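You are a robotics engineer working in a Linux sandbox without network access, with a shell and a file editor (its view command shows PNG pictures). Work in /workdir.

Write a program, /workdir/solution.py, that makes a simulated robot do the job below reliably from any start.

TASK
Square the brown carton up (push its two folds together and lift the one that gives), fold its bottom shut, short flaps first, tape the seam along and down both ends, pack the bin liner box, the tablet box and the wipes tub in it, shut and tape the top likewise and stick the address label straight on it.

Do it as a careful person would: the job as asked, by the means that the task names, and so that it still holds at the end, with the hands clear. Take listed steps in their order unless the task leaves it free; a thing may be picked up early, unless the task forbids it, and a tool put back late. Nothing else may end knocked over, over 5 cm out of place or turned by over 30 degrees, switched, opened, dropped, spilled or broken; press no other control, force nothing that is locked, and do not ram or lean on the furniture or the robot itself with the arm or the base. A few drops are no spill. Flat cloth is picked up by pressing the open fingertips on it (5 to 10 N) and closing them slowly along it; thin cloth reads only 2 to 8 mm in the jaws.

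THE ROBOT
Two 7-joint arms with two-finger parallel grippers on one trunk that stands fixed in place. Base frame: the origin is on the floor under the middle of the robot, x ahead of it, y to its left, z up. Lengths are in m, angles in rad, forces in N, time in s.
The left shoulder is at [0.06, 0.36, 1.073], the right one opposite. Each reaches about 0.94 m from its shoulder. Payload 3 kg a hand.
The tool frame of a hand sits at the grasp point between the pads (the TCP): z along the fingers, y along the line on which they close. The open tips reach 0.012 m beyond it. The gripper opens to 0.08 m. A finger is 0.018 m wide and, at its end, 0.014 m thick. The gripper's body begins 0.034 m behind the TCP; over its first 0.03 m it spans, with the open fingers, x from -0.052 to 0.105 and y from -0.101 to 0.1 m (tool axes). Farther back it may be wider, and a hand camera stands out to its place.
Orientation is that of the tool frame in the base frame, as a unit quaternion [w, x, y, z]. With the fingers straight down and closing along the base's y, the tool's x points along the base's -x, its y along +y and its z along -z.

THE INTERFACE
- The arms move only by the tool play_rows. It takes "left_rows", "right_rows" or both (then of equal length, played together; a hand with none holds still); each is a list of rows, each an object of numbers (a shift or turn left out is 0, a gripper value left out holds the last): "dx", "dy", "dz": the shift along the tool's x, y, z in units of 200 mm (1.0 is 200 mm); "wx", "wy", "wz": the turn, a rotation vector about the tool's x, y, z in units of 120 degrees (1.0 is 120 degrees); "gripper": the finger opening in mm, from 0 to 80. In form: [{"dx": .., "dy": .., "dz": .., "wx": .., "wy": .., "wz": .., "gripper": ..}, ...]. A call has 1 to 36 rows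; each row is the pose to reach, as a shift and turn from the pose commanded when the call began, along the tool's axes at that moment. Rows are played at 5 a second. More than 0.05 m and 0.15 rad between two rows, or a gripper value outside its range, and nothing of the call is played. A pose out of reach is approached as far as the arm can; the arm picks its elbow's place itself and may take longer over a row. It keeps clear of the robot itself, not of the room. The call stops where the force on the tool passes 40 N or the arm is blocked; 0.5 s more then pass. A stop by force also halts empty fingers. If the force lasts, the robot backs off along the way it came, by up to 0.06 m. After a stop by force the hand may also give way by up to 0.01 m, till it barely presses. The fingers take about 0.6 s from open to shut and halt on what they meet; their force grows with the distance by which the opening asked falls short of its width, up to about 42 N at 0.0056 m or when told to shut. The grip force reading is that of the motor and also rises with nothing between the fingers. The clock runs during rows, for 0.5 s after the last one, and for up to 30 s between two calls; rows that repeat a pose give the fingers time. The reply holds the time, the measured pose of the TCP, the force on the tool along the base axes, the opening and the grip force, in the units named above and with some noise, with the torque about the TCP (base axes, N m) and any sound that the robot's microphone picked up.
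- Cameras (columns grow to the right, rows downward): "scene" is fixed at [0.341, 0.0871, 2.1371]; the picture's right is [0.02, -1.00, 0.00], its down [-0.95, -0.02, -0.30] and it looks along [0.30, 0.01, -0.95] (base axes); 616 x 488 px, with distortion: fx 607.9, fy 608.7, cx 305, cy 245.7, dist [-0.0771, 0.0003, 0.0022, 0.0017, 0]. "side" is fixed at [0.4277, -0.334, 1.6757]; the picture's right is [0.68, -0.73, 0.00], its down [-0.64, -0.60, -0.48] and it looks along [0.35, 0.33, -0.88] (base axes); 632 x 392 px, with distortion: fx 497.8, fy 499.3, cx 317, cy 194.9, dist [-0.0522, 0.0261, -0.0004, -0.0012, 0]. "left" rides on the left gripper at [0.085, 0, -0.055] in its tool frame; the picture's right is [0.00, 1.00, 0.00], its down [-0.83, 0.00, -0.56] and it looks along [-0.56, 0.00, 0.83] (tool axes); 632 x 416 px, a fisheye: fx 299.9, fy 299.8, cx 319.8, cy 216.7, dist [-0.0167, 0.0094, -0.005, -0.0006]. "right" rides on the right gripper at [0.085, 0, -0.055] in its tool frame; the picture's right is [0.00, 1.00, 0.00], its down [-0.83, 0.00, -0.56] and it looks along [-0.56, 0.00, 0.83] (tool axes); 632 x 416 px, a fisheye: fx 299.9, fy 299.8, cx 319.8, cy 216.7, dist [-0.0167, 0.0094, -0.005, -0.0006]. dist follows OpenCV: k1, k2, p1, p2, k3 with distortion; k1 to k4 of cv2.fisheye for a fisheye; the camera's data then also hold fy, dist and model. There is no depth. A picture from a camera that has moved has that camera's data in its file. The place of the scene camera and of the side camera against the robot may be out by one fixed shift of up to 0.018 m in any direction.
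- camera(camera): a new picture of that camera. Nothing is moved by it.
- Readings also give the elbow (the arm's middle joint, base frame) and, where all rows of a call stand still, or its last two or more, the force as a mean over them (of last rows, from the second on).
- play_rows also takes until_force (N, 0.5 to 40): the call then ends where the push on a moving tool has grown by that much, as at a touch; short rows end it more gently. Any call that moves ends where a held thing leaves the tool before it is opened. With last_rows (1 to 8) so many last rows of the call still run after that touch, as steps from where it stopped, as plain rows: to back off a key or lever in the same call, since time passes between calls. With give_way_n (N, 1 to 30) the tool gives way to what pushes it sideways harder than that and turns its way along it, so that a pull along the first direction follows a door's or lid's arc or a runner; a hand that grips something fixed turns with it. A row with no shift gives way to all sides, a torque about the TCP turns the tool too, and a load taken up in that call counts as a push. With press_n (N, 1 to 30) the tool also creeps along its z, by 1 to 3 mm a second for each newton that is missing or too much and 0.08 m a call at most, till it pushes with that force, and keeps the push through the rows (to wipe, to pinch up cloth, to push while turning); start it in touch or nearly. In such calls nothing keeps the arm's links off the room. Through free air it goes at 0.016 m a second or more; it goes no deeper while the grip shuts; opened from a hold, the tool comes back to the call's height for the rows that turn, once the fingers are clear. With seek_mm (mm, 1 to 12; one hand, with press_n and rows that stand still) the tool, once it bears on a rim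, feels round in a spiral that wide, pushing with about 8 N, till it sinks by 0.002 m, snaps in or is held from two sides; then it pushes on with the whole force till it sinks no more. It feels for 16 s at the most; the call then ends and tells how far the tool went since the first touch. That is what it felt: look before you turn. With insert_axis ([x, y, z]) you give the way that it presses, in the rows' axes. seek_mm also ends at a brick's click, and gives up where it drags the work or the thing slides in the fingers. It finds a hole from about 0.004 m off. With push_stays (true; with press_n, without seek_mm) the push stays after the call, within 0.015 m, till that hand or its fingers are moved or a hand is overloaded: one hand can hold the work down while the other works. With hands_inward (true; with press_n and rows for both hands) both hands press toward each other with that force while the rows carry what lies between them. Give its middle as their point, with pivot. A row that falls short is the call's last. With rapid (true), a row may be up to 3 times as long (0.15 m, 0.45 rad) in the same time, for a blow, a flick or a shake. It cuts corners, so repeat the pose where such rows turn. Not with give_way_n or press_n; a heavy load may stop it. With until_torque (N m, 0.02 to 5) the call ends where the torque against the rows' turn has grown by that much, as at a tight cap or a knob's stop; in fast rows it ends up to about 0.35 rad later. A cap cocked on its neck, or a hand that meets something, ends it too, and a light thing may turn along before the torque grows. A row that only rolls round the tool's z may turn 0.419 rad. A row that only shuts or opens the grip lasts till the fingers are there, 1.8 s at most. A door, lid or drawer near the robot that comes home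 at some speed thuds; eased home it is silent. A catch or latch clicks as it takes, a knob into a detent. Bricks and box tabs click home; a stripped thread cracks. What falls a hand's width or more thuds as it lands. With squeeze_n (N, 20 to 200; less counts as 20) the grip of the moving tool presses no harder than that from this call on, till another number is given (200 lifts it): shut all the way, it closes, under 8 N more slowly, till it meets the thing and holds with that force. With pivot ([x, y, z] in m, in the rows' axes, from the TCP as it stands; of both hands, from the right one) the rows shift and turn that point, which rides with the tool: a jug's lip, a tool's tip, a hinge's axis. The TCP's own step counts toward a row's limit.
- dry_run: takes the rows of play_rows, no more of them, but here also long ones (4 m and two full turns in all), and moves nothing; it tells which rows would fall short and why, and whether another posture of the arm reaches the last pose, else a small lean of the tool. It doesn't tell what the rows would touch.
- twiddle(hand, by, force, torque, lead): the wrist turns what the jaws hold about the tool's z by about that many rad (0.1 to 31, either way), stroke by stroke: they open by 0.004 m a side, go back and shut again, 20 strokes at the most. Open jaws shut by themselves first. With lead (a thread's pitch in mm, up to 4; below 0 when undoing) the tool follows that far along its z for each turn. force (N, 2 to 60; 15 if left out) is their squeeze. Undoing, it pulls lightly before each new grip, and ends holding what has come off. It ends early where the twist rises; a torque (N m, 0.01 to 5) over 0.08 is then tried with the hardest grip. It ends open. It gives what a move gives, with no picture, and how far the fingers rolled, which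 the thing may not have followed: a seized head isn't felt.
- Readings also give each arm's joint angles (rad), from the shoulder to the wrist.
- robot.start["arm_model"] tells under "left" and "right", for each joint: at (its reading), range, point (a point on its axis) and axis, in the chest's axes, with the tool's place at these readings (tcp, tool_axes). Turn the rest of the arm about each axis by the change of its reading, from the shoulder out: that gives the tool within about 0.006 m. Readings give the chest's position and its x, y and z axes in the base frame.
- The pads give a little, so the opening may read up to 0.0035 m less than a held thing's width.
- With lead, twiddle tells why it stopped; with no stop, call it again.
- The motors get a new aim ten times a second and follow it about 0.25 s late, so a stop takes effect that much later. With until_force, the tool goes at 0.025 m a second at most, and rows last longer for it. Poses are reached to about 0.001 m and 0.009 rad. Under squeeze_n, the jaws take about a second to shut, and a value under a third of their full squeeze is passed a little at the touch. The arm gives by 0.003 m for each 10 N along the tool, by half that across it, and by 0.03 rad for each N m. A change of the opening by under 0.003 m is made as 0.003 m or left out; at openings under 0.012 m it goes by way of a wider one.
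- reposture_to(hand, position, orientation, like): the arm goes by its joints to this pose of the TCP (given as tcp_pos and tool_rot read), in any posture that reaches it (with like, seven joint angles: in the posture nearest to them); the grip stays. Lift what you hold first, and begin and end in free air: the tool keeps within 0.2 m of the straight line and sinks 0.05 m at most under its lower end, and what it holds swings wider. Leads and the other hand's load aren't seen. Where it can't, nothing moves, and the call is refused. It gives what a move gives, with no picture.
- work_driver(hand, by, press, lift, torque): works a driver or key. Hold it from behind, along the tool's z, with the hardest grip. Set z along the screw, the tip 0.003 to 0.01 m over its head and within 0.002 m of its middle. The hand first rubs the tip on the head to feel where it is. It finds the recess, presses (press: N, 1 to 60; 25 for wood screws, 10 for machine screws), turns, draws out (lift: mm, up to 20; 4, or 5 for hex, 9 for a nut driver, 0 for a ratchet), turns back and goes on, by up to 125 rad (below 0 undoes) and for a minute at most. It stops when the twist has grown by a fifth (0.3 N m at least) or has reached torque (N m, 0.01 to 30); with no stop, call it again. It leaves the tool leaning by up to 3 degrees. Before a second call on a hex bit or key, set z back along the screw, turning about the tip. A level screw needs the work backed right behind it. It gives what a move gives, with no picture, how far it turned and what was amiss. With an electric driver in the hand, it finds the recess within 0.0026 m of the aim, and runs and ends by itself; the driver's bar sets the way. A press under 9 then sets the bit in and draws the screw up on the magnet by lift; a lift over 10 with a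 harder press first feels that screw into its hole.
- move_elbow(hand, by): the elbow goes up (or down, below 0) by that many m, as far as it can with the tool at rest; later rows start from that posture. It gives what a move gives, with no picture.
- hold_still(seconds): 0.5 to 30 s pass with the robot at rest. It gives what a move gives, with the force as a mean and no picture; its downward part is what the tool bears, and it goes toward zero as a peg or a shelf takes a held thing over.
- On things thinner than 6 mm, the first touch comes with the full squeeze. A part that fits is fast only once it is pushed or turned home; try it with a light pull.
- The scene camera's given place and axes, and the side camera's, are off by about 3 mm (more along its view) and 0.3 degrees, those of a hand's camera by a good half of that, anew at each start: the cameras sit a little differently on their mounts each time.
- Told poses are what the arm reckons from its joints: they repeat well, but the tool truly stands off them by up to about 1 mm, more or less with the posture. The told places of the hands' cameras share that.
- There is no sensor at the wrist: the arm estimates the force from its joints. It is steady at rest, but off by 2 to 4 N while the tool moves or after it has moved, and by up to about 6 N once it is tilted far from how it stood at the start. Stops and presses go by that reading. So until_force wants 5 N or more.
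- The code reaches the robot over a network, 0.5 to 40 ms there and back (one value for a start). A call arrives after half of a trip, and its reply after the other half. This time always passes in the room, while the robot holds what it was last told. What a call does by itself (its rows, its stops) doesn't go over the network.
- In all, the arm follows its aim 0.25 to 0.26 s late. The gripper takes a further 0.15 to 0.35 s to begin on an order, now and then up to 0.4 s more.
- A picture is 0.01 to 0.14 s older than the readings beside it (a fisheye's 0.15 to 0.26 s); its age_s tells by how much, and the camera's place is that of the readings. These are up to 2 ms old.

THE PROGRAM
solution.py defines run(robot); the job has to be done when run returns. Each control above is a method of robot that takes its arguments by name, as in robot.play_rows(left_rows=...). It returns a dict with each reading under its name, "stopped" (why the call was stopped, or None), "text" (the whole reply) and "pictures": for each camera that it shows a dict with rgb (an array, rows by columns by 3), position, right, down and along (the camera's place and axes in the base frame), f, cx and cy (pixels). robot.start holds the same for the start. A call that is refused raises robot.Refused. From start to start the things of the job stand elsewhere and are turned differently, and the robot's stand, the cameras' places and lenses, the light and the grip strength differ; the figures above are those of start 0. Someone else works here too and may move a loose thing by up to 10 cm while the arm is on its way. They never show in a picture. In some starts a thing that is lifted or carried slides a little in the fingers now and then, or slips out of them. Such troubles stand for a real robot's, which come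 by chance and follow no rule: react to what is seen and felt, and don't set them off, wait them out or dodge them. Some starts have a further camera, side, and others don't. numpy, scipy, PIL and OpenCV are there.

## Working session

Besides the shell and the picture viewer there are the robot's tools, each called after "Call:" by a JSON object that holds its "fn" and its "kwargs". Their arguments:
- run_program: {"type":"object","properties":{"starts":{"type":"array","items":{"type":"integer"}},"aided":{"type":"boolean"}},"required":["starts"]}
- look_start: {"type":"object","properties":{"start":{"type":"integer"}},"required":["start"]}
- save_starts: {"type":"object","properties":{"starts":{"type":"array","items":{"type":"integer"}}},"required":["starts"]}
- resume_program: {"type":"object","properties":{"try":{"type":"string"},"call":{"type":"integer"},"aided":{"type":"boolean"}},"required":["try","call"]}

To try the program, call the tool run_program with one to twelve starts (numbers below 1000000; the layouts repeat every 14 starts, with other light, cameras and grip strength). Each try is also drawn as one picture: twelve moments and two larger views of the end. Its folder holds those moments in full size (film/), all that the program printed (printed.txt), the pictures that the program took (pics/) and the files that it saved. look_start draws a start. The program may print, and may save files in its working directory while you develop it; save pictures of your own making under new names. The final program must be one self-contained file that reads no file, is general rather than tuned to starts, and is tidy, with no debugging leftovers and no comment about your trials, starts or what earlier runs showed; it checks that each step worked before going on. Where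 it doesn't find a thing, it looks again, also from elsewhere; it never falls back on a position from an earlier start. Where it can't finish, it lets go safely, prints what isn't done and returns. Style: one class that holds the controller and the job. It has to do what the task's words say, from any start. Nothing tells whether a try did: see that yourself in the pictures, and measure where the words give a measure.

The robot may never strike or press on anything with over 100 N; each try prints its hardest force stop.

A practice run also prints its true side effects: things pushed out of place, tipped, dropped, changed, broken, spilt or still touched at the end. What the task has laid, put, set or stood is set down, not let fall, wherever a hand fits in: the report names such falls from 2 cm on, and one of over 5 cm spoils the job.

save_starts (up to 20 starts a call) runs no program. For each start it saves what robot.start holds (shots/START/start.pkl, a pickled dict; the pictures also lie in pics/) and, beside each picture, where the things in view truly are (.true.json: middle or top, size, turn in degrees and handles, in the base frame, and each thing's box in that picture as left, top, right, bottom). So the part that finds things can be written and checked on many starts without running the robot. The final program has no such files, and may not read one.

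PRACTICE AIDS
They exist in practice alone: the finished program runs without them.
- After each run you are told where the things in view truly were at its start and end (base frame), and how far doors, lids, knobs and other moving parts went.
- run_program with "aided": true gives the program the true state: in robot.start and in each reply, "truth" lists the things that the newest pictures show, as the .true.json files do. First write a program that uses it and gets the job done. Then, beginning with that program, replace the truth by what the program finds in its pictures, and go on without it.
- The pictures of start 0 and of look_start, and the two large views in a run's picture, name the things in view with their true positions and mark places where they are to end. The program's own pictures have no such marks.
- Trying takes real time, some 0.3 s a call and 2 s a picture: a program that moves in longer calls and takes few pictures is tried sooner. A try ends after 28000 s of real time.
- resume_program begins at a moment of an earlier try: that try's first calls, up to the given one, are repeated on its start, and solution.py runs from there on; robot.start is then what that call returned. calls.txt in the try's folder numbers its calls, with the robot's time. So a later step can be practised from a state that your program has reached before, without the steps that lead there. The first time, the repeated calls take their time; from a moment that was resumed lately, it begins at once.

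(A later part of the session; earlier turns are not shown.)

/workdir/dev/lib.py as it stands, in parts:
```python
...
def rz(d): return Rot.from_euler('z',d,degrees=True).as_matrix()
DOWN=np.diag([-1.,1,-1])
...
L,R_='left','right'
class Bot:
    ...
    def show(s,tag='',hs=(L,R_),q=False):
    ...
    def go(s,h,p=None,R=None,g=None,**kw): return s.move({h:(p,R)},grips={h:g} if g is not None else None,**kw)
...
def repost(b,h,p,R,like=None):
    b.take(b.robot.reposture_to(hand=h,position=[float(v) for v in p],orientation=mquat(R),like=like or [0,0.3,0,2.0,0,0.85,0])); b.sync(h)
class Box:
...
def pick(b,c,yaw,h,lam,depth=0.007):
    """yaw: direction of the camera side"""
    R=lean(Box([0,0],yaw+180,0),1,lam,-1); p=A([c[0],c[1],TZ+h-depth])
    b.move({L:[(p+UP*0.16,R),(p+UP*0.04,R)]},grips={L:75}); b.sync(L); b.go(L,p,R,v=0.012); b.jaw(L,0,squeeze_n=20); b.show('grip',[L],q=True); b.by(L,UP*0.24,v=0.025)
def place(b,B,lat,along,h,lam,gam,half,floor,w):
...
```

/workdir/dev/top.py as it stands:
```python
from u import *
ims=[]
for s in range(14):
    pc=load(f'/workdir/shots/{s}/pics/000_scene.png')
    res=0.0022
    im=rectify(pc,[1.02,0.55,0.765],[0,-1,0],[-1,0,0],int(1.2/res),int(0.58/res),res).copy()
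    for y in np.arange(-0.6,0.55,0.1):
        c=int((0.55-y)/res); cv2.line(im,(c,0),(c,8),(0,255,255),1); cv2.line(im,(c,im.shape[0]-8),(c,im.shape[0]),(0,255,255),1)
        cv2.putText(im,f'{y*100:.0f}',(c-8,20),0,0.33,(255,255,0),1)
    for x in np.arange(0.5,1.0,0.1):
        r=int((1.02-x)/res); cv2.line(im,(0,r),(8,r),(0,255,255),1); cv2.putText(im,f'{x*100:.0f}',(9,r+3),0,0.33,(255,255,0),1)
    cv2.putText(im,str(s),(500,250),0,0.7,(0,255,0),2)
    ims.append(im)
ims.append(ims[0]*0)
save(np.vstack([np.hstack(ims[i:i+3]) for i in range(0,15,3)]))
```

```bash
cd /workdir; cat dev/lib.py
```

```text
import numpy as np, cv2, pickle, time
from scipy.spatial.transform import Rotation as Rot, Slerp
np.set_printoptions(precision=4, suppress=True, linewidth=200)
A=np.array
def unit(v):
    v=np.asarray(v,float); return v/np.linalg.norm(v)
def rx(d): return Rot.from_euler('x',d,degrees=True).as_matrix()
def ry(d): return Rot.from_euler('y',d,degrees=True).as_matrix()
def rz(d): return Rot.from_euler('z',d,degrees=True).as_matrix()
DOWN=np.diag([-1.,1,-1])
def frame(z,x=None,y=None):
    z=unit(z)
    if x is not None:
        x=unit(A(x,float)-z*np.dot(x,z)); y=np.cross(z,x)
    else:
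        y=unit(A(y,float)-z*np.dot(y,z)); x=np.cross(y,z)
    return np.column_stack([x,y,z])
def qmat(q): return Rot.from_quat([q[1],q[2],q[3],q[0]]).as_matrix()
def mquat(R):
    q=Rot.from_matrix(R).as_quat(); return [float(q[3]),float(q[0]),float(q[1]),float(q[2])]
def rvec(R): return Rot.from_matrix(R).as_rotvec()
CAMP=A([0.085,0,-0.055]); CAMA=unit([-0.5637,0,0.826])
L,R_='left','right'
class Bot:
    def __init__(s,robot):
        s.robot=robot; s.last=robot.start; s.cmd={}; s.grip={}; s.n=0; s.log=[]
        for h in (L,R_):
            s.cmd[h]=s.pose(h); s.grip[h]=None
    def sync(s,*hs):
        for h in hs or (L,R_): s.cmd[h]=s.pose(h)
    def pose(s,h):
        return A(s.last[h+'_tcp_pos'],float), qmat(s.last[h+'_tool_rot'])
    def force(s,h): return A(s.last[h+'_force'])
    def width(s,h): return s.last[h+'_gripper_width']
    def show(s,tag='',hs=(L,R_),q=False):
        o=f"{tag} t={s.last['time']:.0f}"
        for h in hs:
            p,R=s.pose(h); f=lambda v,n=1:'['+' '.join(f'{x:.{n}f}' for x in v)+']'
            o+=f" |{h[0]} {f(p*1000,0)} e{f((p-s.cmd[h][0])*1000)} F{f(s.force(h))} w{s.width(h)*1000:.1f}"
            if q: o+=f" T{f(s.last[h+'_ft_torque'],2)} q{f(s.last[h+'_joint angles'],2)}"
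        print(o)
        for l in s.last['text'].split('\n'):
            if not l.startswith(('left_','right_','time','chest','truth','left joints','right joints','stops so far','taken')): print('   >>',l[:110])
    def take(s,r):
        s.last={**s.last,**r}; return r
    def path(s,paths,grips=None,**kw):
        """paths: hand -> list of (p,R) rows (absolute)"""
        n=max(len(v) for v in paths.values()); grips=grips or {}
        for a in range(0,n,36):
            args={}
            for h,ps in paths.items():
                p0,R0=s.cmd[h]; rows=[]
                for i in range(a,min(n,a+36)):
                    p,R=ps[min(i,len(ps)-1)]
                    d=R0.T@(p-p0)/0.2; w=rvec(R0.T@R)/np.radians(120)
                    row=dict(dx=d[0],dy=d[1],dz=d[2],wx=w[0],wy=w[1],wz=w[2])
                    g=grips.get(h)
                    if g is not None: row['gripper']=g[min(i,len(g)-1)] if isinstance(g,(list,np.ndarray)) else g
                    rows.append({k:float(v) for k,v in row.items()})
                args[h+'_rows']=rows
            r=s.take(s.robot.play_rows(**args,**kw))
            for h,ps in paths.items():
                s.cmd[h]=ps[min(a+35,n-1,len(ps)-1)]
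                if r['stopped'] or 'press_n' in kw or 'give_way_n' in kw or 'short by' in r['text']: s.cmd[h]=s.pose(h)
            if r['stopped']: break
        return r
    def interp(s,a,b,n):
        w=rvec(a[1].T@b[1])
        return [(a[0]+(b[0]-a[0])*t,a[1]@Rot.from_rotvec(w*t).as_matrix()) for t in np.arange(1,n+1)/n]
    def steps(s,a,b,v,w): return max(1,int(np.ceil(max(np.linalg.norm(b[0]-a[0])/v,np.linalg.norm(rvec(a[1].T@b[1]))/w))))
    def move(s,goals,v=0.035,w=0.13,grips=None,**kw):
        """goals: hand -> (p,R) or list of them"""
        paths={}
        for h,g in goals.items():
            if isinstance(g,tuple): g=[g]
            cur=s.cmd[h]; ps=[]
            for p,R in g:
                b=(cur[0] if p is None else A(p,float),cur[1] if R is None else R)
                ps+=s.interp(cur,b,s.steps(cur,b,v,w)); cur=b
            paths[h]=ps
        return s.path(paths,grips,**kw)
    def go(s,h,p=None,R=None,g=None,**kw): return s.move({h:(p,R)},grips={h:g} if g is not None else None,**kw)
    def by(s,h,d,**kw): return s.go(h,s.cmd[h][0]+A(d),**kw)
    def jaw(s,h,g,n=1,**kw): return s.path({h:[s.cmd[h]]*n},{h:g},**kw)
    def pic(s,c,tag=None):
        r=s.take(s.robot.camera(camera=c)); pc=r['pictures'][c]
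        s.n+=1; name=f"p{s.n:02d}_{c}" + (f'_{tag}' if tag else '')
        pickle.dump(dict(pic=pc,truth=r.get('truth'),reply={k:v for k,v in s.last.items() if k not in('pictures','truth')}),open(name+'.pkl','wb'))
        return pc
    def campose(s,eye,at,up=(0,0,1)):
        """tool pose with the hand camera at eye looking at `at`; up: the picture's down direction (fingers side)"""
        al=unit(A(at,float)-A(eye,float))
        Rc=frame(al,y=up); Rt=frame(CAMA,x=(0,1,0))
        R=Rc@Rt.T
        return A(eye,float)-R@CAMP,R
    def truth(s):
        t=s.last.get('truth')
        if isinstance(t,dict): t=t.get('things',t)
        return {x['name']:x for x in (t or [])}
def project(pc,P):
    P=np.asarray(P,float); d=P-A(pc['position']); x=d@A(pc['right']); y=d@A(pc['down']); z=d@A(pc['along']); k=pc['dist']
    if pc['model']=='fisheye':
        r=np.hypot(x,y)+1e-12; t=np.arctan2(r,z); t2=t*t
        sc=t*(1+t2*(k[0]+t2*(k[1]+t2*(k[2]+t2*k[3]))))/r; u=x*sc; v=y*sc; bad=t>1.3
    else:
        zz=np.maximum(z,1e-6); a=x/zz; c=y/zz; r2=a*a+c*c; g=1+r2*(k[0]+r2*(k[1]+r2*k[4]))
        u=a*g+2*k[2]*a*c+k[3]*(r2+2*a*a); v=c*g+k[2]*(r2+2*c*c)+2*k[3]*a*c; bad=(z<=0)|(r2>1.5)
    uv=np.stack([pc['cx']+pc['f']*u,pc['cy']+pc['fy']*v],-1); uv[bad]=-1e4
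    return uv
def rays(pc,uv):
    uv=np.asarray(uv,float).reshape(-1,2); K=A([[pc['f'],0,pc['cx']],[0,pc['fy'],pc['cy']],[0,0,1.]]); k=A(pc['dist'],float)
    if pc['model']=='fisheye':
        m=(uv-[pc['cx'],pc['cy']])/[pc['f'],pc['fy']]; r=np.hypot(*m.T)+1e-12; t=r.copy()
        for _ in range(8):
            t2=t*t; t=r/(1+t2*(k[0]+t2*(k[1]+t2*(k[2]+t2*k[3]))))
        c=np.column_stack([m*(np.sin(t)/r)[:,None],np.cos(t)])
    else:
        m=cv2.undistortPoints(uv.reshape(-1,1,2),K,k).reshape(-1,2); c=np.column_stack([m,np.ones(len(m))]); c/=np.linalg.norm(c,axis=1)[:,None]
    return c@A([pc['right'],pc['down'],pc['along']])
def onplane(pc,uv,o,n=(0,0,1)):
    if np.isscalar(o): o=[0,0,o]
    d=rays(pc,uv); c=A(pc['position']); return c+d*(((A(o)-c)@A(n,float))/(d@A(n,float)))[:,None]
def rectify(pc,o,ex,ey,w,h,res):
    """picture of the plane o+ex*col*res+ey*row*res"""
    u,v=np.meshgrid(np.arange(w)*res,np.arange(h)*res)
    uv=project(pc,A(o)+u[...,None]*A(ex)+v[...,None]*A(ey)).astype(np.float32)
    return cv2.remap(pc['rgb'],uv[...,0],uv[...,1],cv2.INTER_CUBIC)
def state(b,tag='',cams=('scene',)):
    T={}
    for c in cams:
        b.pic(c,tag); T.update(b.truth())
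    o='   '
    c=T.get('brown carton')
    if c: o+=f"front {c['centre']} {c['yaw']} t{c['tilt']} "
    for k in ('left wall','back wall','left bottom','right bottom','front bottom','back bottom','left top','right top','front top','back top'):
        for n,t in T.items():
            if k in n and abs(t.get('now',0))>0.5: o+=f"{k.split()[0][0]}{k.split()[1][0].upper()}={t.get('now')} "
    print(o); return T
TZ=0.75
def drag(b,h,a,R0,c,R1,f=5):
    b.go(h,[a[0],a[1],0.85],R0,g=80); b.go(h,[a[0],a[1],TZ+0.03],v=0.02)
    b.by(h,[0,0,-0.02],until_force=6,v=0.003); b.show('touch',[h])
    z=b.cmd[h][0][2]
    b.go(h,[c[0],c[1],z],R1,v=0.015,w=0.08,press_n=f); b.show('drag',[h]); b.by(h,[0,0,0.08])
GU=0.035
ROLLER=A([-(0.235-GU),-0.034,0])   # in tool frame
def gunpose(roller,s,lean):
    """roller centre, travel direction s (horizontal), lean in degrees (handle toward travel)"""
    s=unit(s); up=A([0,0,1.]); t=np.radians(lean)
    x=up*np.cos(t)+s*np.sin(t); y=-(s*np.cos(t)-up*np.sin(t)); R=np.column_stack([x,y,np.cross(x,y)])
    return A(roller)-R@ROLLER,R
def getgun(b,hp,yaw):
    R=rz(yaw)@DOWN; hp=A(hp)+rz(yaw)@[GU,0,0]
    b.go(R_,hp+[0,0,0.12],R,g=60); b.go(R_,hp+[0,0,0.001],v=0.02); b.jaw(R_,0); b.show('gripgun',[R_]); b.by(R_,[0,0,0.2],v=0.025)
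UP=A([0,0,1.])


def square(b,o,e,back,lift,top=134,skip=False):
    """o: backstop fold (xy), e: direction to the giving fold"""
    o=A([o[0],o[1],TZ]); e=A([e[0],e[1],0.]); fw=np.cross(UP,e); fw*=np.sign(fw[0])
    def stop(d,tau,hE=None):
        tau=np.radians(tau); Rb=frame(e*np.sin(tau)-UP*np.cos(tau),x=e)
        if hE is None: hE=0.002+0.018*np.sin(tau)
        return o+e*d+UP*hE-Rb@[0.009,0,0.012],Rb
    def hook(a,d,rad=0.):
        t=np.radians(a); lam=np.radians(np.interp(a,[6,25],[18,26])); psi=np.radians(28)
        zt=fw*np.sin(lam)-UP*np.cos(lam); gg=-fw*np.cos(lam)-UP*np.sin(lam)
        xt=gg*np.cos(psi)-e*np.sin(psi); yt=e*np.cos(psi)+gg*np.sin(psi)
        r=0.15-rad
        fold=o+e*(d+0.22+r*np.cos(t)+0.0035*np.sin(t)*(a<90))+UP*(0.007+r*np.sin(t)+np.interp(a,[15,40],[0.003,0]))
        return fold-UP*0.08*np.sin(psi)*np.sin(lam)-(xt*0.009+yt*0.04+zt*0.012),frame(zt,x=xt)
    def play(ps,**kw): return b.path({back:[p[0] for p in ps],lift:[p[1] for p in ps]},**kw)
    if skip: return hook
    pb,pl=stop(-0.008,2),hook(2,0.008)
    b.move({back:(pb[0]+UP*0.12,pb[1]),lift:(pl[0]+UP*0.12,pl[1])},grips={back:40,lift:80})
    b.move({back:(pb[0]+UP*0.02,pb[1]),lift:(pl[0]+UP*0.02,pl[1])},v=0.025); play([(b.cmd[back],b.cmd[lift])]*2); b.sync()
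    b.move({back:pb,lift:pl},v=0.01); b.show('down')
    f0=b.force(lift)-b.force(back); g=0.0
    for i in range(8):
        play([(stop(-g,2),hook(2,g))]*2)
        f=(b.force(lift)-b.force(back)-f0)@e/2
        if f>28: break
        g-=np.clip((31-f)*0.0005,0.001,0.008)
    g0=g+f*0.0005; SH=0.08
    def one(a,sh=None):
        k=np.interp(a,[6,18,30],[f,9,2])*0.0005
        if sh is None: sh=np.interp(a,[28,60],[0,SH])
        return stop(sh-g0+k,np.interp(a,[2,24,72],[2,2,46])),hook(a,sh+g0-k)
    play([one(a) for a in (3,4.5,6)]); b.show('a6'); state(b)
    play([one(a) for a in np.r_[np.arange(8,20,2),np.arange(20,75,3)]]); b.show('a74'); state(b)
    play([one(a,SH) for a in np.arange(71,22,-4)]+[(stop(SH-0.006,2),hook(20,SH+0.002))]); state(b)
    b.move({back:[stop(SH-0.015,2),stop(SH-0.012,58,0.0238)]},v=0.01,w=0.12); b.sync(back); state(b)
    def two(a):
        t=np.radians(a); d=min(((h-0.0035)*np.cos(t)-0.0035)/np.sin(t)+k for h,k in ((0.0085,0.0095),(0.0238,0)))
        return stop(SH+d+0.001,58,0.0238),hook(a,SH,np.interp(a,[20,60,86,100,120],[0,0.001,0.009,0.008,0.001]))
    b.move({back:two(20)[0]},v=0.008); b.show('seat')
    play([two(a) for a in np.arange(20,51,3)]); b.show('b50'); state(b)
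    play([two(a) for a in np.arange(53,87,3)]); b.show('b86'); state(b)
    p,R=b.cmd[back]; b.move({back:[(p-e*0.02+UP*0.005,R),(p-e*0.04+UP*0.16,R),(p-e*0.22+UP*0.25-fw*0.1,DOWN)]}); b.show('Lout'); state(b)
    b.path({lift:[two(a)[1] for a in np.linspace(90,top,12)]}); b.show('top',[lift]); state(b)
    b.path({lift:[hook(a,SH,-0.002) for a in np.arange(top,95,-4)]}); b.show('back',[lift]); state(b)
    b.by(lift,e*0.04+UP*0.03); b.by(lift,e*0.1+UP*0.05-fw*0.1)
def rollpose(pt,inw,phi,beta=42):
    """pt: middle between the fingertips' contact edges; inw: unit vector into the carton; phi: lean about base y"""
    inw=unit(inw); ax=inw*np.sign(inw[1]); d=Rot.from_rotvec(ax*np.radians(phi)).apply(-UP); be=np.radians(beta)
    R=frame(inw*np.sin(be)+d*np.cos(be),x=-inw)
    return A(pt)-R@[-0.009,0,0.012],R
def roll(b,c,ey,half0,grip,phi0,turn,c1,hw=0.1135,beta=42,leave=True,come=True):
    """c: xy of the bounding box's middle; ey: roll axis (to the left); half0=(along x, up) ; grip: (dx,h)"""
    ey=unit([ey[0],ey[1],0]); ex=np.cross(ey,UP)
    mid0=A([c[0],c[1],TZ+half0[1]]); g=ex*grip[0]+UP*(grip[1]-half0[1])
    def poses(mid,ang,gap):
        Q=Rot.from_rotvec(ey*np.radians(ang)).as_matrix()
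        return {h:rollpose(mid+Q@g+s*ey*(hw+gap),-s*ey,phi0+ang,beta) for h,s in ((L,1),(R_,-1))}
    def play(ps,**kw): return b.path({h:[p[h] for p in ps] for h in (L,R_)},**kw)
    P=poses(mid0,0,0.025)
    if come: b.move({h:(A([*P[h][0][:2],TZ+0.30]),P[h][1]) for h in P},grips={L:50,R_:50})
    b.move(P,v=0.025); play([P]*2); b.show('beside',q=True); b.sync()
    b.move(poses(mid0,0,-0.005),v=0.008); b.show('squeeze')
    mid1=A([c1[0],c1[1],TZ+half0[0]]); ps=[]
    for t in np.linspace(0,1,17):
        a=np.radians(90*t); m=mid0+(mid1-mid0)*t; m[2]=TZ+0.02+half0[1]*np.cos(a)+half0[0]*np.sin(a)
        ps.append(poses(m,turn*90*t,-0.005))
    play([poses(mid0+UP*0.01,0,-0.005)]+ps); b.show('turned',q=True); state(b,'turned')
    b.move(poses(mid1+UP*0.001,turn*90,-0.005),v=0.006); b.show('set')
    P=poses(mid1,turn*90,0.025); b.move(P,v=0.008)
    if leave: b.move({h:(A([*P[h][0][:2],TZ+0.36]),P[h][1]) for h in P})
def park(b): b.move({L:([0.45,0.40,1.15],DOWN),R_:([0.45,-0.42,1.15],DOWN)})
HOME={L:[-0.18,-0.197,0.035,2.405,0.009,0.934,-0.15],R_:[0.56,-0.253,0.161,2.316,0.045,1.077,0.695]}
def repost(b,h,p,R,like=None):
    b.take(b.robot.reposture_to(hand=h,position=[float(v) for v in p],orientation=mquat(R),like=like or [0,0.3,0,2.0,0,0.85,0])); b.sync(h)
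class Box:
    def __init__(s,c,yaw,top):
        s.o=A([c[0],c[1],top]); s.ex=rz(yaw)@[1,0,0]; s.ey=rz(yaw)@[0,1,0]
    def p(s,x,y,z): return s.o+s.ex*x+s.ey*y+UP*z
    def short(s,sg,th,r,x=0):
        t=np.radians(th); return s.p(x,sg*(0.11175-r*np.sin(t)+0.00175*np.cos(t)),-0.004+r*np.cos(t)+0.00175*np.sin(t))
    def long(s,sg,th,r,y=0,side=1):
        t=np.radians(th); return s.p(sg*(0.07675-r*np.sin(t)+side*0.00175*np.cos(t)),y,r*np.cos(t)+side*0.00175*np.sin(t))
TIP=A([[x,y,0.012] for x in (-0.009,0.009) for y in (-0.014,0.014)])
def touch(pt,n,R,tip=TIP):
    """TCP that puts the fingertip's leading corner on pt of a face with normal n"""
    W=tip@R.T; d=W@n; m=d<d.min()+1e-4
    return pt-W[m].mean(0)
def both(b,ps,**kw): return b.path({h:[p[h] for p in ps] for h in (L,R_)},**kw)
def shifted(P,d): return {h:(P[h][0]+A(d),P[h][1]) for h in P}
def fold_short(b,B,top=116,dwell=2,only=False):
    F=np.column_stack([B.ex,B.ey,UP])
    def P(th,gap=0):
        o={}; r=np.interp(th,[30,60,90,120],[0.062,0.052,0.04,0.032]); t=np.radians(th)
        for h,sg in ((L,1),(R_,-1)):
            R=F@rx(-38*sg)@rz(-30*sg)@ry(6)@DOWN; n=sg*B.ey*np.cos(t)+UP*np.sin(t)
            p=touch(B.short(sg,th,r)+n*gap,n,R); p-=B.ex*((p-B.o)@B.ex)
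            o[h]=(p,R)
        return o
    if only: return P
    b.move(shifted(P(0,0.02),UP*0.06),grips={L:0,R_:0}); b.move(P(0,0.02)); b.sync()
    both(b,[P(0,0.01)]+[P(t) for t in np.linspace(0,90,16)]); b.show('s90'); state(b,'s90')
    both(b,[P(t) for t in np.linspace(95,top,5)]); b.show('stop'); state(b,'stop',('scene','side'))
    if dwell: b.take(b.robot.hold_still(seconds=dwell))
    both(b,[P(t) for t in np.linspace(top-6,20,10)]); b.move({h:(b.cmd[h][0]+UP*0.06+B.ey*s*0.05,None) for h,s in ((L,1),(R_,-1))})
def swing(b,B,c1,turn=90):
    """pinch the near long flap and turn the carton"""
    yaw=np.degrees(np.arctan2(B.ex[1],B.ex[0]))
    def P(t):
        Bt=Box(B.o[:2]+(A(c1)-B.o[:2])*t,yaw+(turn-yaw)*t,B.o[2])
        return Bt.p(-0.07675,0,0.066),frame(-UP,x=Bt.ey)
    p,R=P(0); b.move({R_:[(p+UP*0.08,R),(p,R)]},grips={R_:40}); b.jaw(R_,0); b.show('pinch',[R_])
    b.path({R_:[P(t) for t in np.linspace(0,1,18)[1:]]}); b.show('swung',[R_]); b.jaw(R_,30); b.by(R_,[0,0,0.08])
    return Box(c1,turn,B.o[2])
def fold_long(b,B,dwell=5):
    def P(th,gap=0):
        o={}; r=np.interp(th,[30,90],[0.062,0.05]); t=np.radians(th); le=np.radians(30)
        for h,sg in ((L,1),(R_,-1)):
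            R=frame(-UP*np.cos(le)-sg*B.ex*np.sin(le),x=sg*B.ex); n=sg*B.ex*np.cos(t)+UP*np.sin(t)
            o[h]=(touch(B.long(sg,th,r)+n*gap,n,R),R)
        return o
    b.move(shifted(P(0,0.02),UP*0.06),grips={L:40,R_:40}); b.move(P(0,0.02)); b.sync()
    both(b,[P(0,0.01)]+[P(t) for t in np.linspace(0,48,9)]); b.show('l48'); state(b,'l48')
    both(b,[P(t) for t in np.linspace(54,91,7)]); b.show('l90'); state(b,'l90',('scene','side'))
    if dwell: b.take(b.robot.hold_still(seconds=dwell))
    both(b,[P(t) for t in np.linspace(84,30,7)]); b.move({h:(b.cmd[h][0]+UP*0.06+B.ex*s*0.08,None) for h,s in ((L,1),(R_,-1))})
def lean(B,sg,deg,cam):
    """hand leaning out to side sg; cam=+1 camera outward, -1 inward; jaws along the seam"""
    t=np.radians(deg); return frame(-UP*np.cos(t)-sg*B.ex*np.sin(t),x=cam*sg*B.ex)
def p_splay(B,th,gap=0):
    o={}; t=np.radians(th)
    for h,sg,cam in ((L,1,1),(R_,-1,1)):
        R=lean(B,sg,8,cam); n=-(sg*B.ex*np.cos(t)+UP*np.sin(t))
        o[h]=(touch(B.long(sg,th,np.interp(th,[-60,-10],[0.05,0.052]),0.0,-1)+n*gap,n,R),R)
    return o
def p_crease(B,sg,th,dz=0):
    R=lean(B,-1,12,-1); t=np.radians(th); far=sg*B.ey[0]>0
    le=np.interp(th,[20,75],[18,0])*far; R=Rot.from_rotvec(B.ex*np.radians(-le*np.sign(B.ex[1]))).as_matrix()@R
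    tip=B.p(-0.012,sg*(0.11175-0.076*np.sin(t)),-0.004+0.076*np.cos(t)+0.00175*np.sin(t))
    if th>90: tip=tip+UP*0.018*np.tan(t-np.pi/2)
    return tip+UP*(dz-np.interp(th,[0,25,45],[0.003,0.003,0.001]))-R@[-0.009,-0.004*sg*np.sign(R[:,1]@B.ey),0.012],R
def p_hold(B,z):
    R=lean(B,-1,28,-1); return B.p(-0.02,0,z)-R@[-0.009,0,0.012],R
def p_push(B,sg,th,gap=0,y=0):
    t=np.radians(th); n=sg*B.ex*np.cos(t)+UP*np.sin(t)
    R=lean(B,1,np.interp(th,[-30,60,90],[75,70,52]),1) if sg>0 else lean(B,-1,np.interp(th,[-40,20],[60,42]),-1)
    return touch(B.long(sg,th,np.interp(th,[-15,40],[0.071,0.055]) if sg>0 else 0.058,y)+n*gap,n,R),R
def wait(b,t): b.take(b.robot.hold_still(seconds=t))
def up(P,d): return (P[0]+(UP*d if np.isscalar(d) else A(d)),P[1])
def splay(b,B):
    b.move(shifted(p_splay(B,0,0.012),UP*0.07),grips={L:0,R_:0}); b.move(p_splay(B,0,0.012),v=0.02); b.sync()
    both(b,[p_splay(B,t) for t in np.linspace(0,-77,12)]); b.show('splay'); wait(b,8); state(b,'splay')
    both(b,[p_splay(B,t) for t in np.linspace(-68,-28,4)]); b.move(shifted(p_splay(B,-28),UP*0.07))
def crease(b,B,sg,top=108):
    b.move({R_:[up(p_crease(B,sg,0),0.04),p_crease(B,sg,0,0.008)]},grips={R_:0})
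    b.path({R_:[p_crease(B,sg,t) for t in np.linspace(0,top,18)]}); b.show('crease',[R_]); wait(b,8); state(b,'crease')
    b.path({R_:[p_crease(B,sg,t) for t in np.linspace(top-8,50,5)]}); b.by(R_,UP*0.07)
def locate(b,top,tag='',cams=('scene',)):
    T=state(b,tag,cams); c=T['brown carton']; yaw=c['yaw']; ins=T['brown carton inside']['top']
    W=[t['centre'] for n,t in T.items() if n in('brown carton back wall',)]
    e=rz(yaw)@[0,1,0]; e*=np.sign(e@(A(ins)-c['centre'])); mid=A(c['centre'])+e*0.0768
    sh=[t['now']-90 if 'back wall' in n else 90-t['now'] for n,t in T.items() if n.endswith('wall')]
    if W: mid=(A(W[0])+c['centre'])/2
    y=(yaw+90+90)%180-90
    if y<-45: y+=180
    print('   box',mid[:2],y,'shear',sh[:1]); return Box(mid,y,top)
def shut_long(b,B):
    b.move({R_:[up(p_hold(B,0.033),0.07),p_hold(B,0.04)],L:[up(p_push(B,1,-37,0.025),0.08),p_push(B,1,-37,0.02)]},grips={R_:80,L:0}); b.sync()
    b.go(R_,*p_hold(B,-0.011),v=0.008); b.show('hold'); state(b,'hold',('right',))
    b.path({L:[p_push(B,1,-37,0.01)]+[p_push(B,1,t) for t in np.linspace(-37,5,9)]}); b.show('A5'); state(b,'A5',('right',))
    b.path({L:[p_push(B,1,t) for t in np.linspace(9,40,9)]}); b.show('A40'); state(b,'A40',('right',))
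    b.path({L:[p_push(B,1,t) for t in np.linspace(45,70,6)]}); b.show('A70'); state(b,'A70',('right',))
    b.by(R_,UP*0.02); b.by(R_,-b.cmd[R_][1][:,2]*0.09); b.show('out'); state(b,'out',('right',))
    b.path({L:[p_push(B,1,t) for t in np.linspace(75,95,5)]}); b.show('A90'); state(b,'A90',('right',))
    b.move({R_:[up(p_push(B,-1,-37,0.025),0.08),p_push(B,-1,-37,0.02)]},grips={R_:0})
    b.path({R_:[p_push(B,-1,-37,0.01)]+[p_push(B,-1,t) for t in np.linspace(-37,92,19)]}); b.show('B90'); state(b,'B90',('scene','side'))
def release_long(b,B):
    both(b,[{L:p_push(B,1,t),R_:p_push(B,-1,t)} for t in np.linspace(86,40,6)])
    b.move({h:(b.cmd[h][0]+UP*0.07+B.ex*s*0.08,None) for h,s in ((L,1),(R_,-1))})
def p_both(B,z,y=0.078): return B.p(0,y,z+0.012),frame(-UP,x=B.ey)
def putgun(b,hp,yaw,du=0):
    R=rz(yaw)@DOWN; hp=A(hp)+rz(yaw)@[GU+du,0,0]
    b.move({R_:[([0.55,-0.33,1.15],None),(hp+[0,0,0.28],R),(hp+[0,0,0.02],R)]}); b.by(R_,[0,0,-0.03],until_force=6,v=0.004); b.show('gundown',[R_]); b.jaw(R_,60); b.by(R_,[0,0,0.2])
def p_item(B,lat,along,h,lam,gam=0,half=0.0225,lift=0,depth=0.007,floor=-0.095):
    """TCP pose that rests an item's lowest edge on the floor; along = where the item's middle ends"""
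    Q=Rot.from_rotvec(B.ex*np.radians(gam)).as_matrix()
    edge=B.p(lat,along-half,floor+lift)
    return edge+Q@(B.ey*half+UP*(h-depth)),Q@lean(B,1,lam,-1)
def pick(b,c,yaw,h,lam,depth=0.007):
    """yaw: direction of the camera side"""
    R=lean(Box([0,0],yaw+180,0),1,lam,-1); p=A([c[0],c[1],TZ+h-depth])
    b.move({L:[(p+UP*0.16,R),(p+UP*0.04,R)]},grips={L:75}); b.sync(L); b.go(L,p,R,v=0.012); b.jaw(L,0,squeeze_n=20); b.show('grip',[L],q=True); b.by(L,UP*0.24,v=0.025)
def place(b,B,lat,along,h,lam,gam,half,floor,w):
    def P(t,lift): 
        return p_item(B,lat,along*t,h,lam,gam*t,half,lift,floor=floor)
    b.move({L:[P(0,0.20)]}); b.sync(L); b.move({L:P(0,0.06)},v=0.015); b.show('in',[L],q=True)
    b.path({L:[P(t,0.06-0.05*t) for t in np.linspace(0,1,9)[1:]]}); b.show('tilted',[L],q=True)
    b.move({L:P(1,0.001)},v=0.004); b.show('set',[L]); state(b,'set',('scene',))
    b.jaw(L,w*1000+12)
    b.path({L:[P(1,0.012),P(1,0.025)]+[P(t,0.09-0.065*t) for t in np.linspace(1,0,7)[1:]]}); b.move({L:P(0,0.21)},v=0.03); b.show('out',[L])
    T=state(b,'placed',('left',)); print([(n,t['centre'],t['yaw'],t['tilt']) for n,t in T.items() if n.endswith(('box','tub')) and t['centre'][1]<0.1])
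```

```bash
cd /workdir; cat dev/e1.py; cat dev/kin.py; cat dev/u.py; cat dev/last.sh dev/mk.sh; cat dev/col.py; ls runs; tail -20 runs/036_start0/calls.txt | cut -c1-200; ls runs/036_start0 runs/036_start0/pics
```

```text
def run(robot):
    b=Bot(robot); B=Box([0.665,-0.080],89.5,0.8525)
    splay(b,B); b.go(R_,[0.5,-0.40,1.1],DOWN); b.go(L,[0.55,0.25,1.1],rz(90)@DOWN); B=locate(b,0.8525); B=Box(B.o,89.5,0.8525)
    pick(b,[0.708,0.396],97-180,0.045,24); place(b,B,-0.012,0.053,0.045,24,27,0.0225,-0.095,0.045)
    pick(b,[0.768,0.261],-127,0.05,28); place(b,B,-0.028,-0.013,0.05,28,-7,-0.021,-0.099,0.042)
    pick(b,[0.607,0.333],-90,0.071,0); place(b,B,0.039,0,0.071,0,0,0.024,-0.099,0.048)
import numpy as np, pickle
from scipy.spatial.transform import Rotation as Rot
from scipy.optimize import least_squares
import sys; sys.path.insert(0,'/workdir/dev')
from lib import *
ST=pickle.load(open('/workdir/shots/0/start.pkl','rb'))
def rod(a,t):
    K=np.array([[0,-a[2],a[1]],[a[2],0,-a[0]],[-a[1],a[0],0]]); return np.eye(3)+np.sin(t)*K+(1-np.cos(t))*K@K
class Arm:
    def __init__(s,h,st=ST):
        m=st['arm_model'][h]; s.at=A(m['at']); s.rng=A(m['range']); s.pt=A(m['point'])+A(st['chest position']); s.ax=A([unit(a) for a in m['axis']])
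        s.tcp=A(m['tcp'])+A(st['chest position']); s.R=A(m['tool_axes']).T
    def fk(s,q,full=False):
        R=np.eye(3); t=np.zeros(3); P=[];X=[]
        for i in range(7):
            p=R@s.pt[i]+t; a=R@s.ax[i]; P.append(p); X.append(a)
            Q=rod(a,q[i]-s.at[i]); R=Q@R; t=Q@(t-p)+p
        if full: return R@s.tcp+t,R@s.R,A(P),A(X)
        return R@s.tcp+t,R@s.R
    def ik(s,p,R,q0,it=60,margin=0.05):
        q=A(q0,float).copy(); lo=s.rng[:,0]+margin; hi=s.rng[:,1]-margin
        for _ in range(it):
            tp,tR,P,X=s.fk(q,True)
            e=np.r_[p-tp,0.3*rvec(R@tR.T)]
            if np.linalg.norm(e)<2e-4: break
            J=np.vstack([np.cross(X,tp-P).T,0.3*X.T])
            for k in range(3):
                dq=J.T@np.linalg.solve(J@J.T+1e-4*np.eye(6),e)
                bad=((q<=lo)&(dq<0))|((q>=hi)&(dq>0))
                if not bad.any(): break
                J[:,bad]=0
            q=np.clip(q+dq*min(1,0.25/np.abs(dq).max()),lo,hi)
        return q,np.linalg.norm(e)
    def all(s,p,R,n=30,seed=0):
        rg=np.random.default_rng(seed); out=[]
        for i in range(n):
            q0=s.at.copy()+rg.normal(0,0.8,7) if i else s.at
            q,e=s.ik(p,R,np.clip(q0,s.rng[:,0]+.1,s.rng[:,1]-.1))
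            if e<1e-3: out.append(q)
        return out
ARM={h:Arm(h) for h in (L,R_)}
def reach(h,p,R,n=8):
    a=ARM[h]; sols=a.all(A(p,float),R,n)
    if not sols: return None
    return max(sols,key=lambda q:np.minimum(q-a.rng[:,0],a.rng[:,1]-q).min()-0.1*np.abs(q-a.at).sum())
if __name__=='__main__':
    print(ARM[R_].fk([0.483, 0.272, 0.089, 1.988, -0.372, 0.614, 0.84]))
    for x in (0.5,0.6,0.7,0.8,0.85,0.9):
        for z in (0.76,0.85,0.95):
            print(x,z,[ reach(R_,[x,y,z],DOWN,3) is not None for y in (-0.4,-0.2,0,0.2,0.3)])
import sys,json,glob,os; sys.path.insert(0,'/workdir/dev')
from lib import *
from PIL import Image
def load(f):
    if f.endswith('.pkl'): return pickle.load(open(f,'rb'))['pic']
    d=json.load(open(f[:-4]+'.json')); d['rgb']=A(Image.open(f).convert('RGB')); return d
def save(im,f='/workdir/dev/v.png'): Image.fromarray(np.clip(im,0,255).astype(np.uint8)).save(f)
def grid(im,x0,y0,res,step=0.01,sy=1,lab=2):
    im=im.copy(); ov=im.copy(); h,w=im.shape[:2]
    for k in range(int(np.ceil(x0/step)),int((x0+w*res)/step)+1):
        c=int(round((k*step-x0)/res)); cv2.line(ov,(c,0),(c,h),(0,255,255),1)
        if k%lab==0: cv2.putText(im,f'{k*step*1000:.0f}',(c+2,12),0,0.4,(255,255,0),1); cv2.putText(ov,f'{k*step*1000:.0f}',(c+2,12),0,0.4,(255,255,0),1)
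    ys=sorted([y0,y0+sy*h*res])
    for k in range(int(np.ceil(ys[0]/step)),int(ys[1]/step)+1):
        r=int(round((k*step-y0)/res*sy)); cv2.line(ov,(0,r),(w,r),(0,255,255),1)
        if k%lab==0: cv2.putText(im,f'{k*step*1000:.0f}',(2,r-2),0,0.4,(255,255,0),1); cv2.putText(ov,f'{k*step*1000:.0f}',(2,r-2),0,0.4,(255,255,0),1)
    return cv2.addWeighted(im,0.75,ov,0.25,0)
#!/bin/bash
# montage of the newest run's pictures: cols scale [sed range]
d=$(ls -d /workdir/runs/*/ | tail -1); cd $d/pics; python3 /workdir/dev/mont.py ${1:-3} ${2:-1} $(ls *.png | grep -v ^000 | sed -n "${3:-1,16}p")
#!/bin/bash
cd /workdir; cat dev/lib.py "$@" > solution.py
import sys; sys.path.insert(0,'/workdir/dev')
from lib import *
def boxpts(x0,x1,y0,y1,z0,z1,d=0.005):
    g=[np.linspace(a,b,max(2,int(np.ceil(abs(b-a)/d))+1)) for a,b in ((x0,x1),(y0,y1),(z0,z1))]
    X,Y,Z=np.meshgrid(*g,indexing='ij'); m=np.zeros(X.shape,bool); m[[0,-1]]=True; m[:,[0,-1]]=True; m[:,:,[0,-1]]=True
    return np.column_stack([X[m],Y[m],Z[m]])
def fingers(w):
    o=[]
    for s in (1,-1):
        for z in np.linspace(0.012,-0.034,16):
            t=np.interp(z,[-0.018,0.012],[0.026,0.014])
            for y in np.linspace(0,t,4):
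                for x in (-0.009,0,0.009): o.append([x,s*(w/2+y),z])
    return A(o)
def _body():
    P=boxpts(-0.03,0.03,-0.101,0.101,-0.105,-0.034); P[:,0]*=np.interp(P[:,2],[-0.06,-0.034],[1,0.7])
    return P
def _cyl(r,z0,z1):
    return A([[r*np.cos(a),r*np.sin(a),z] for a in np.linspace(0,6.28,40) for z in np.arange(z1,z0,-0.008)])
PARTS=dict(body=_body(),black=boxpts(-0.052,-0.028,-0.016,0.016,-0.078,-0.045),cam=np.vstack([boxpts(0.07,0.105,-0.012,0.012,-0.08,-0.048,0.004),np.linspace([0.03,0,-0.092],[0.085,0,-0.06],12)]),
  link=np.vstack([_cyl(0.046,-0.25,-0.11),boxpts(-0.025,0.025,-0.09,-0.04,-0.15,-0.115,0.008)]))
def sdf(P,box):
    c,R,h=box; q=np.abs((P-c)@R)-h
def carton(short=(0,0),long=(0,0)):
    """boxes in the carton frame (x across, y along, z=0 at wall top); index 0: + side"""
    o={}
        o[f'wl{i}']=(A([s*0.07675,0,-0.0505]),np.eye(3),A([0.00175,0.111,0.0505]))
        o[f'ws{i}']=(A([0,s*0.11175,-0.0525]),np.eye(3),A([0.076,0.00175,0.0485]))
        R=ry(-s*long[i]); o[f'L{i}']=(A([s*0.07675,0,0])+R@[0,0,0.038],R,A([0.00175,0.11,0.038]))
        R=rx(s*short[i]); o[f'S{i}']=(A([0,s*0.11175,-0.004])+R@[0,0,0.038],R,A([0.072,0.00175,0.038]))
    return o
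def clear(p,R,boxes,parts=None):
    out={}
    for n,P in (parts or PARTS).items():
        W=p+P@R.T; out[n]=min((sdf(W,b).min(),k) for k,b in boxes.items())
    return out
002_start0
003_start0
004_start4
005_start0
006_start0
007_start0
008_start0
009_start0
010_start0
011_start0
012_start0
013_start0
014_start0
015_start0
016_start0
017_start0
018_start0
019_start0
020_start0
021_start0
022_start0
023_start0
024_start0
025_start0
026_start0
027_start0
028_start0
029_start0
030_start0
031_start0
032_start0
033_start0
034_start0
035_start0
036_start0
188 343.4 s play_rows
189 345.4 s play_rows
190 348.4 s play_rows
191 356.9 s hold_still
192 356.9 s camera
193 359.0 s play_rows
194 360.1 s play_rows
195 363.2 s play_rows
196 368.8 s play_rows
197 368.8 s camera
198 370.2 s play_rows
199 371.2 s play_rows
200 375.5 s play_rows
201 378.2 s play_rows
202 381.5 s play_rows
203 384.0 s play_rows
204 385.1 s play_rows
205 386.5 s play_rows
206 386.5 s camera
207 387.8 s play_rows
runs/036_start0:
calls.txt
film
film.png
p01_scene_splay.pkl
p02_scene.pkl
p03_scene_set.pkl
pics
printed.txt
solution.py

runs/036_start0/pics:
239_side.json
239_side.png
245_scene.json
245_scene.png
250_scene.json
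250_scene.png
259_scene.json
259_scene.png
```

```bash
cd /workdir; cat runs/036_start0/printed.txt | cut -c1-250; python dev/top.py; ls shots/0 shots/0/pics
```

```text
splay t=348 |l [666 38 883] e[-0.5 -0.2 4.0] F[-2.3 -1.8 7.8] w0.0 |r [664 -198 883] e[0.0 -0.5 4.2] F[-2.8 -0.1 6.0] w0.0
   front [0.667, -0.157, 0.802] 179.0 t90 lW=87.5 bW=92.5 rB=89.9 fB=90.2 bB=90.1 lT=1.2 rT=1.1 fT=-73.8 bT=-74.1 
   front [0.667, -0.157, 0.802] 179.0 t90 bW=92.5 rT=1.1 fT=-42.2 bT=-42.4 
   box [ 0.665 -0.08 ] 89.0 shear [2.5]
grip t=376 |l [574 272 1069] e[0.1 -0.1 0.1] F[-1.2 -0.5 2.0] w0.0 T[-0.05 -0.05 0.05] q[-1.02 1.72 2.10 2.05 -1.42 2.04 -3.64]
in t=384 |l [666 -93 855] e[0.8 -1.3 -0.3] F[-1.9 0.4 1.2] w0.0 T[-0.10 -0.18 0.07] q[-0.29 1.72 1.59 1.41 -1.52 1.19 -3.65]
tilted t=385 |l [654 -93 846] e[0.0 0.0 0.0] F[-1.2 0.7 -0.5] w0.0 T[0.05 0.12 -0.11] q[-0.28 1.74 1.60 1.37 -1.43 1.24 -3.64]
   >> left hand out of reach, approached as far as the arm can: row 3 (row 3: joint 2, 7 at its end (1 is at the sho
set t=386 |l [646 -93 836] e[0.0 0.0 0.0] F[0.9 0.1 1.8] w0.0
   >> left hand out of reach, approached as far as the arm can: row 4 (row 4: joint 2, 7 at its end (1 is at the sho
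   front [0.667, -0.157, 0.802] 179.0 t90 lW=87.5 bW=92.5 lB=89.9 rB=89.9 fB=90.2 bB=90.1 fT=-42.2 bT=-42.4 
Traceback (most recent call last):
  File "solution.py", line 361, in run
    pick(b,[0.708,0.396],97-180,0.045,24); place(b,B,-0.012,0.053,0.045,24,27,0.0225,-0.095,0.045)
                                           ~~~~~^^^^^^^^^^^^^^^^^^^^^^^^^^^^^^^^^^^^^^^^^^^^^^^^^^
  File "solution.py", line 356, in place
    b.path({L:[P(1,0.012),P(1,0.025)]+[P(t,0.09-0.065*t) for t in np.linspace(1,0,7)[1:]]}); b.move({L:P(0,0.21)},v=0.03); b.show('out',[L])
    ~~~~~~^^^^^^^^^^^^^^^^^^^^^^^^^^^^^^^^^^^^^^^^^^^^^^^^^^^^^^^^^^^^^^^^^^^^^^^^^^^^^^^^^
  File "solution.py", line 61, in path
    r=s.take(s.robot.play_rows(**args,**kw))
             ~~~~~~~~~~~~~~~~~^^^^^^^^^^^^^
Refused: row 1 steps farther than a row can; nothing moved
shots/0:
pics
start.pkl

shots/0/pics:
000_left.json
000_left.png
000_left.true.json
000_right.json
000_right.png
000_right.true.json
000_scene.json
000_scene.png
000_scene.true.json
000_side.json
000_side.png
000_side.true.json
```

View /workdir/dev/v.png

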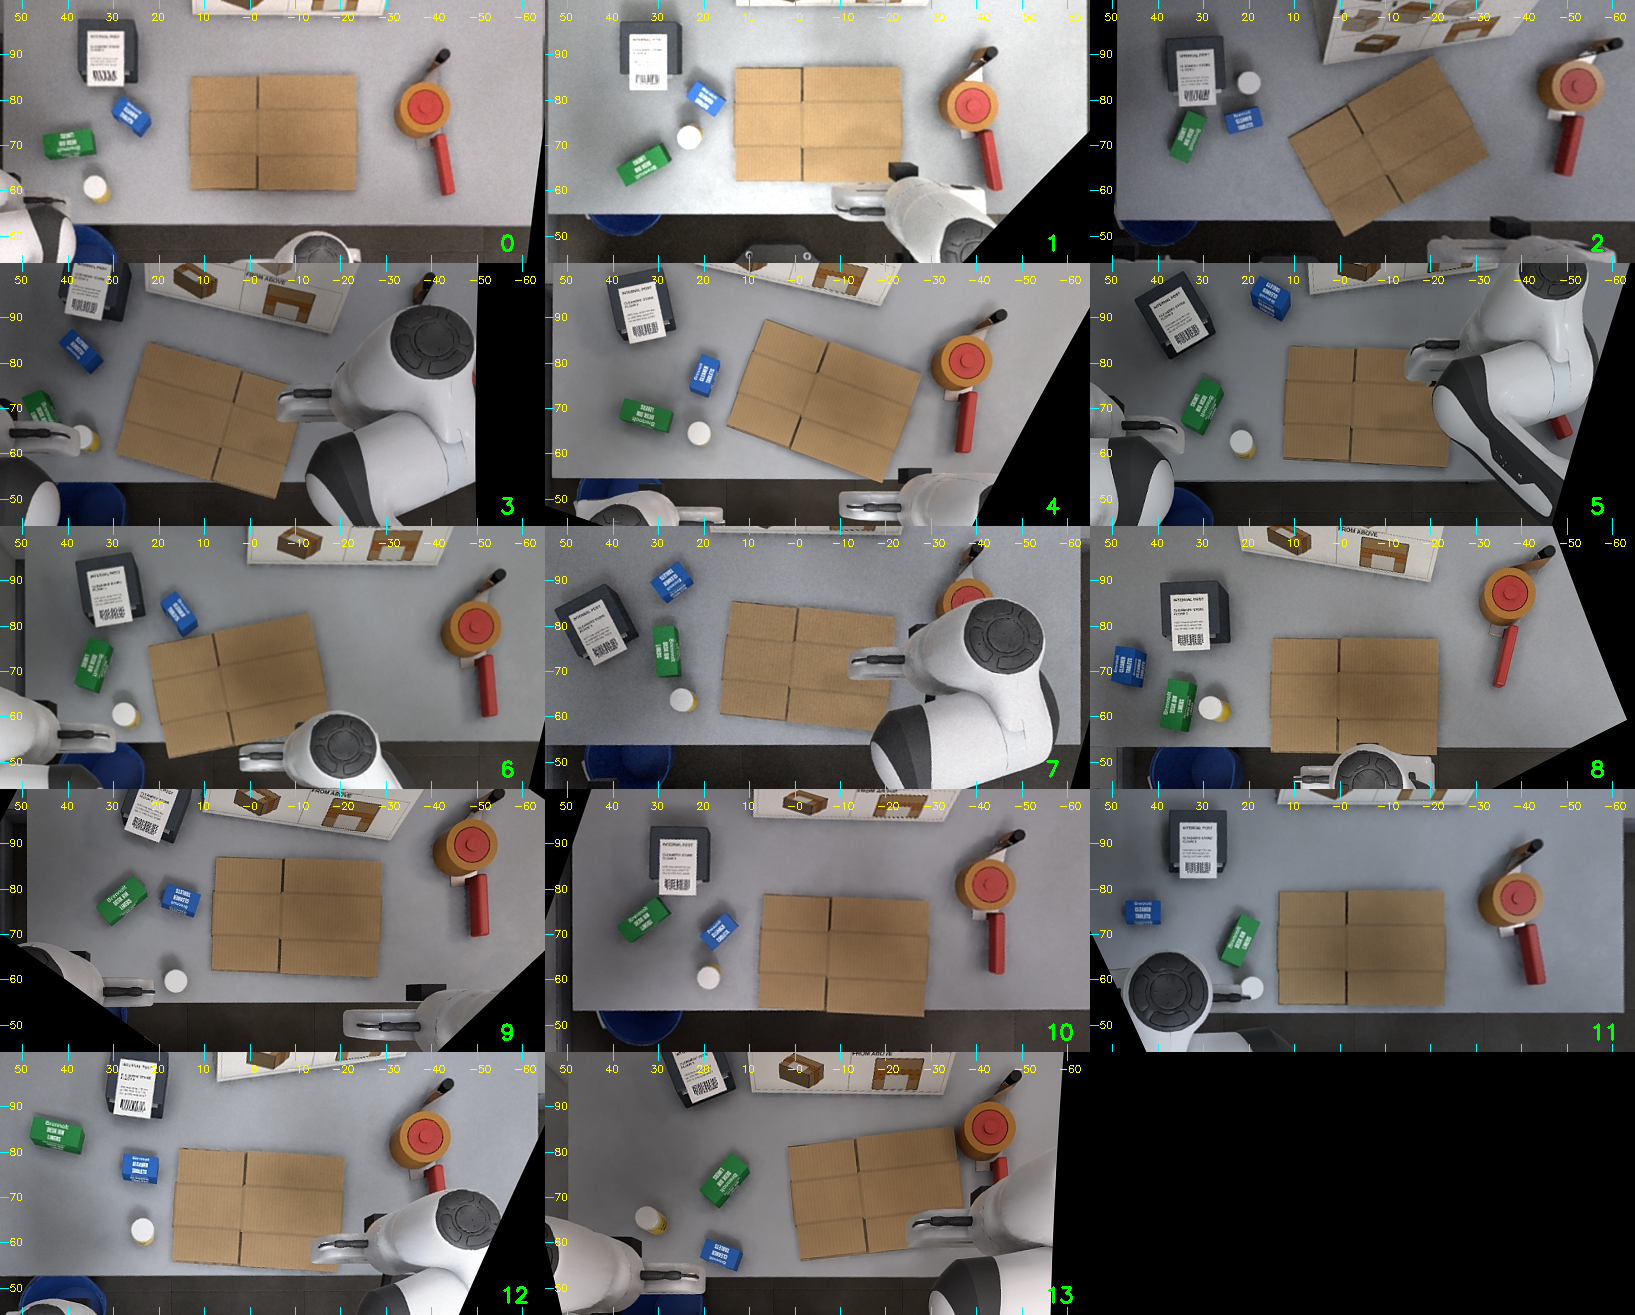

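View /workdir/start0/pics/000_scene.png

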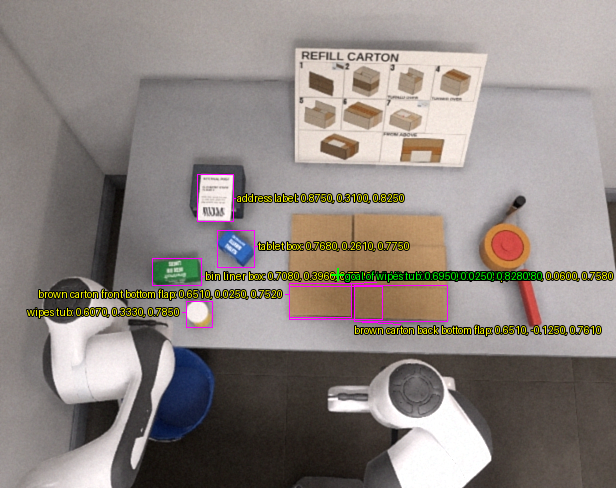

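```bash
cd /workdir
cat > dev/e1.py <<'E'
def run(robot):
    b=Bot(robot); B=Box([0.665,-0.080],89.0,0.8525); b.show('start',q=True)
    b.go(R_,[0.5,-0.40,1.1],DOWN); b.go(L,[0.55,0.25,1.1]); b.go(L,None,DOWN); b.show('a',q=True); repost(b,L,[0.6,0.3,1.05],rz(90)@DOWN,[0,0.3,0,2.0,0,0.85,-1.57]); b.show('b',q=True)
    pick(b,[0.708,0.396],97-180,0.045,24); place(b,B,-0.012,0.053,0.045,24,27,0.0225,-0.095,0.045)
    pick(b,[0.768,0.261],-127,0.05,28); place(b,B,-0.028,-0.013,0.05,28,-7,-0.021,-0.099,0.042)
    pick(b,[0.607,0.333],-90,0.071,0); place(b,B,0.039,0,0.071,0,0,0.024,-0.099,0.048)
E
dev/mk.sh dev/e1.py; ls -l --time-style=full-iso runs/003_start0 runs/004_start4 | head -20
```

```text
runs/003_start0:
total 8780
-rw-r--r-- 1 agent agent    373 1970-01-01 00:00:00.000000000 +0000 calls.txt
drwxr-xr-x 2 agent agent   4096 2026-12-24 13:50:07.683664220 +0000 film
-rw-r--r-- 1 agent agent 903579 1970-01-01 00:00:00.000000000 +0000 film.png
-rw-r--r-- 1 agent agent 791612 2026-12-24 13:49:25.471239940 +0000 p01_right_gun.pkl
-rw-r--r-- 1 agent agent 791612 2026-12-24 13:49:26.829129532 +0000 p02_right_gun.pkl
-rw-r--r-- 1 agent agent 791615 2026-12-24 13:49:28.546475940 +0000 p03_right_gun.pkl
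-rw-r--r-- 1 agent agent 791615 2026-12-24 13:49:30.251754610 +0000 p04_right_gun.pkl
-rw-r--r-- 1 agent agent 791612 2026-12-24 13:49:33.911662795 +0000 p05_right_gun.pkl
-rw-r--r-- 1 agent agent 905319 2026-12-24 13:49:36.979610712 +0000 p06_scene.pkl
-rw-r--r-- 1 agent agent 792313 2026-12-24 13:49:41.816180511 +0000 p07_left_head.pkl
-rw-r--r-- 1 agent agent 792224 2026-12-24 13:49:45.465785722 +0000 p08_left_head.pkl
-rw-r--r-- 1 agent agent 792313 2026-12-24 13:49:49.936992260 +0000 p09_left_head.pkl
-rw-r--r-- 1 agent agent 792313 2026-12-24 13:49:52.857019928 +0000 p10_left_head.pkl
drwxr-xr-x 2 agent agent   4096 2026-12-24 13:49:52.843605479 +0000 pics
-rw-r--r-- 1 agent agent   1821 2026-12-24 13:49:51.689049663 +0000 printed.txt
-rw-r--r-- 1 agent agent   5683 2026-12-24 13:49:21.815521256 +0000 solution.py

runs/004_start4:
```

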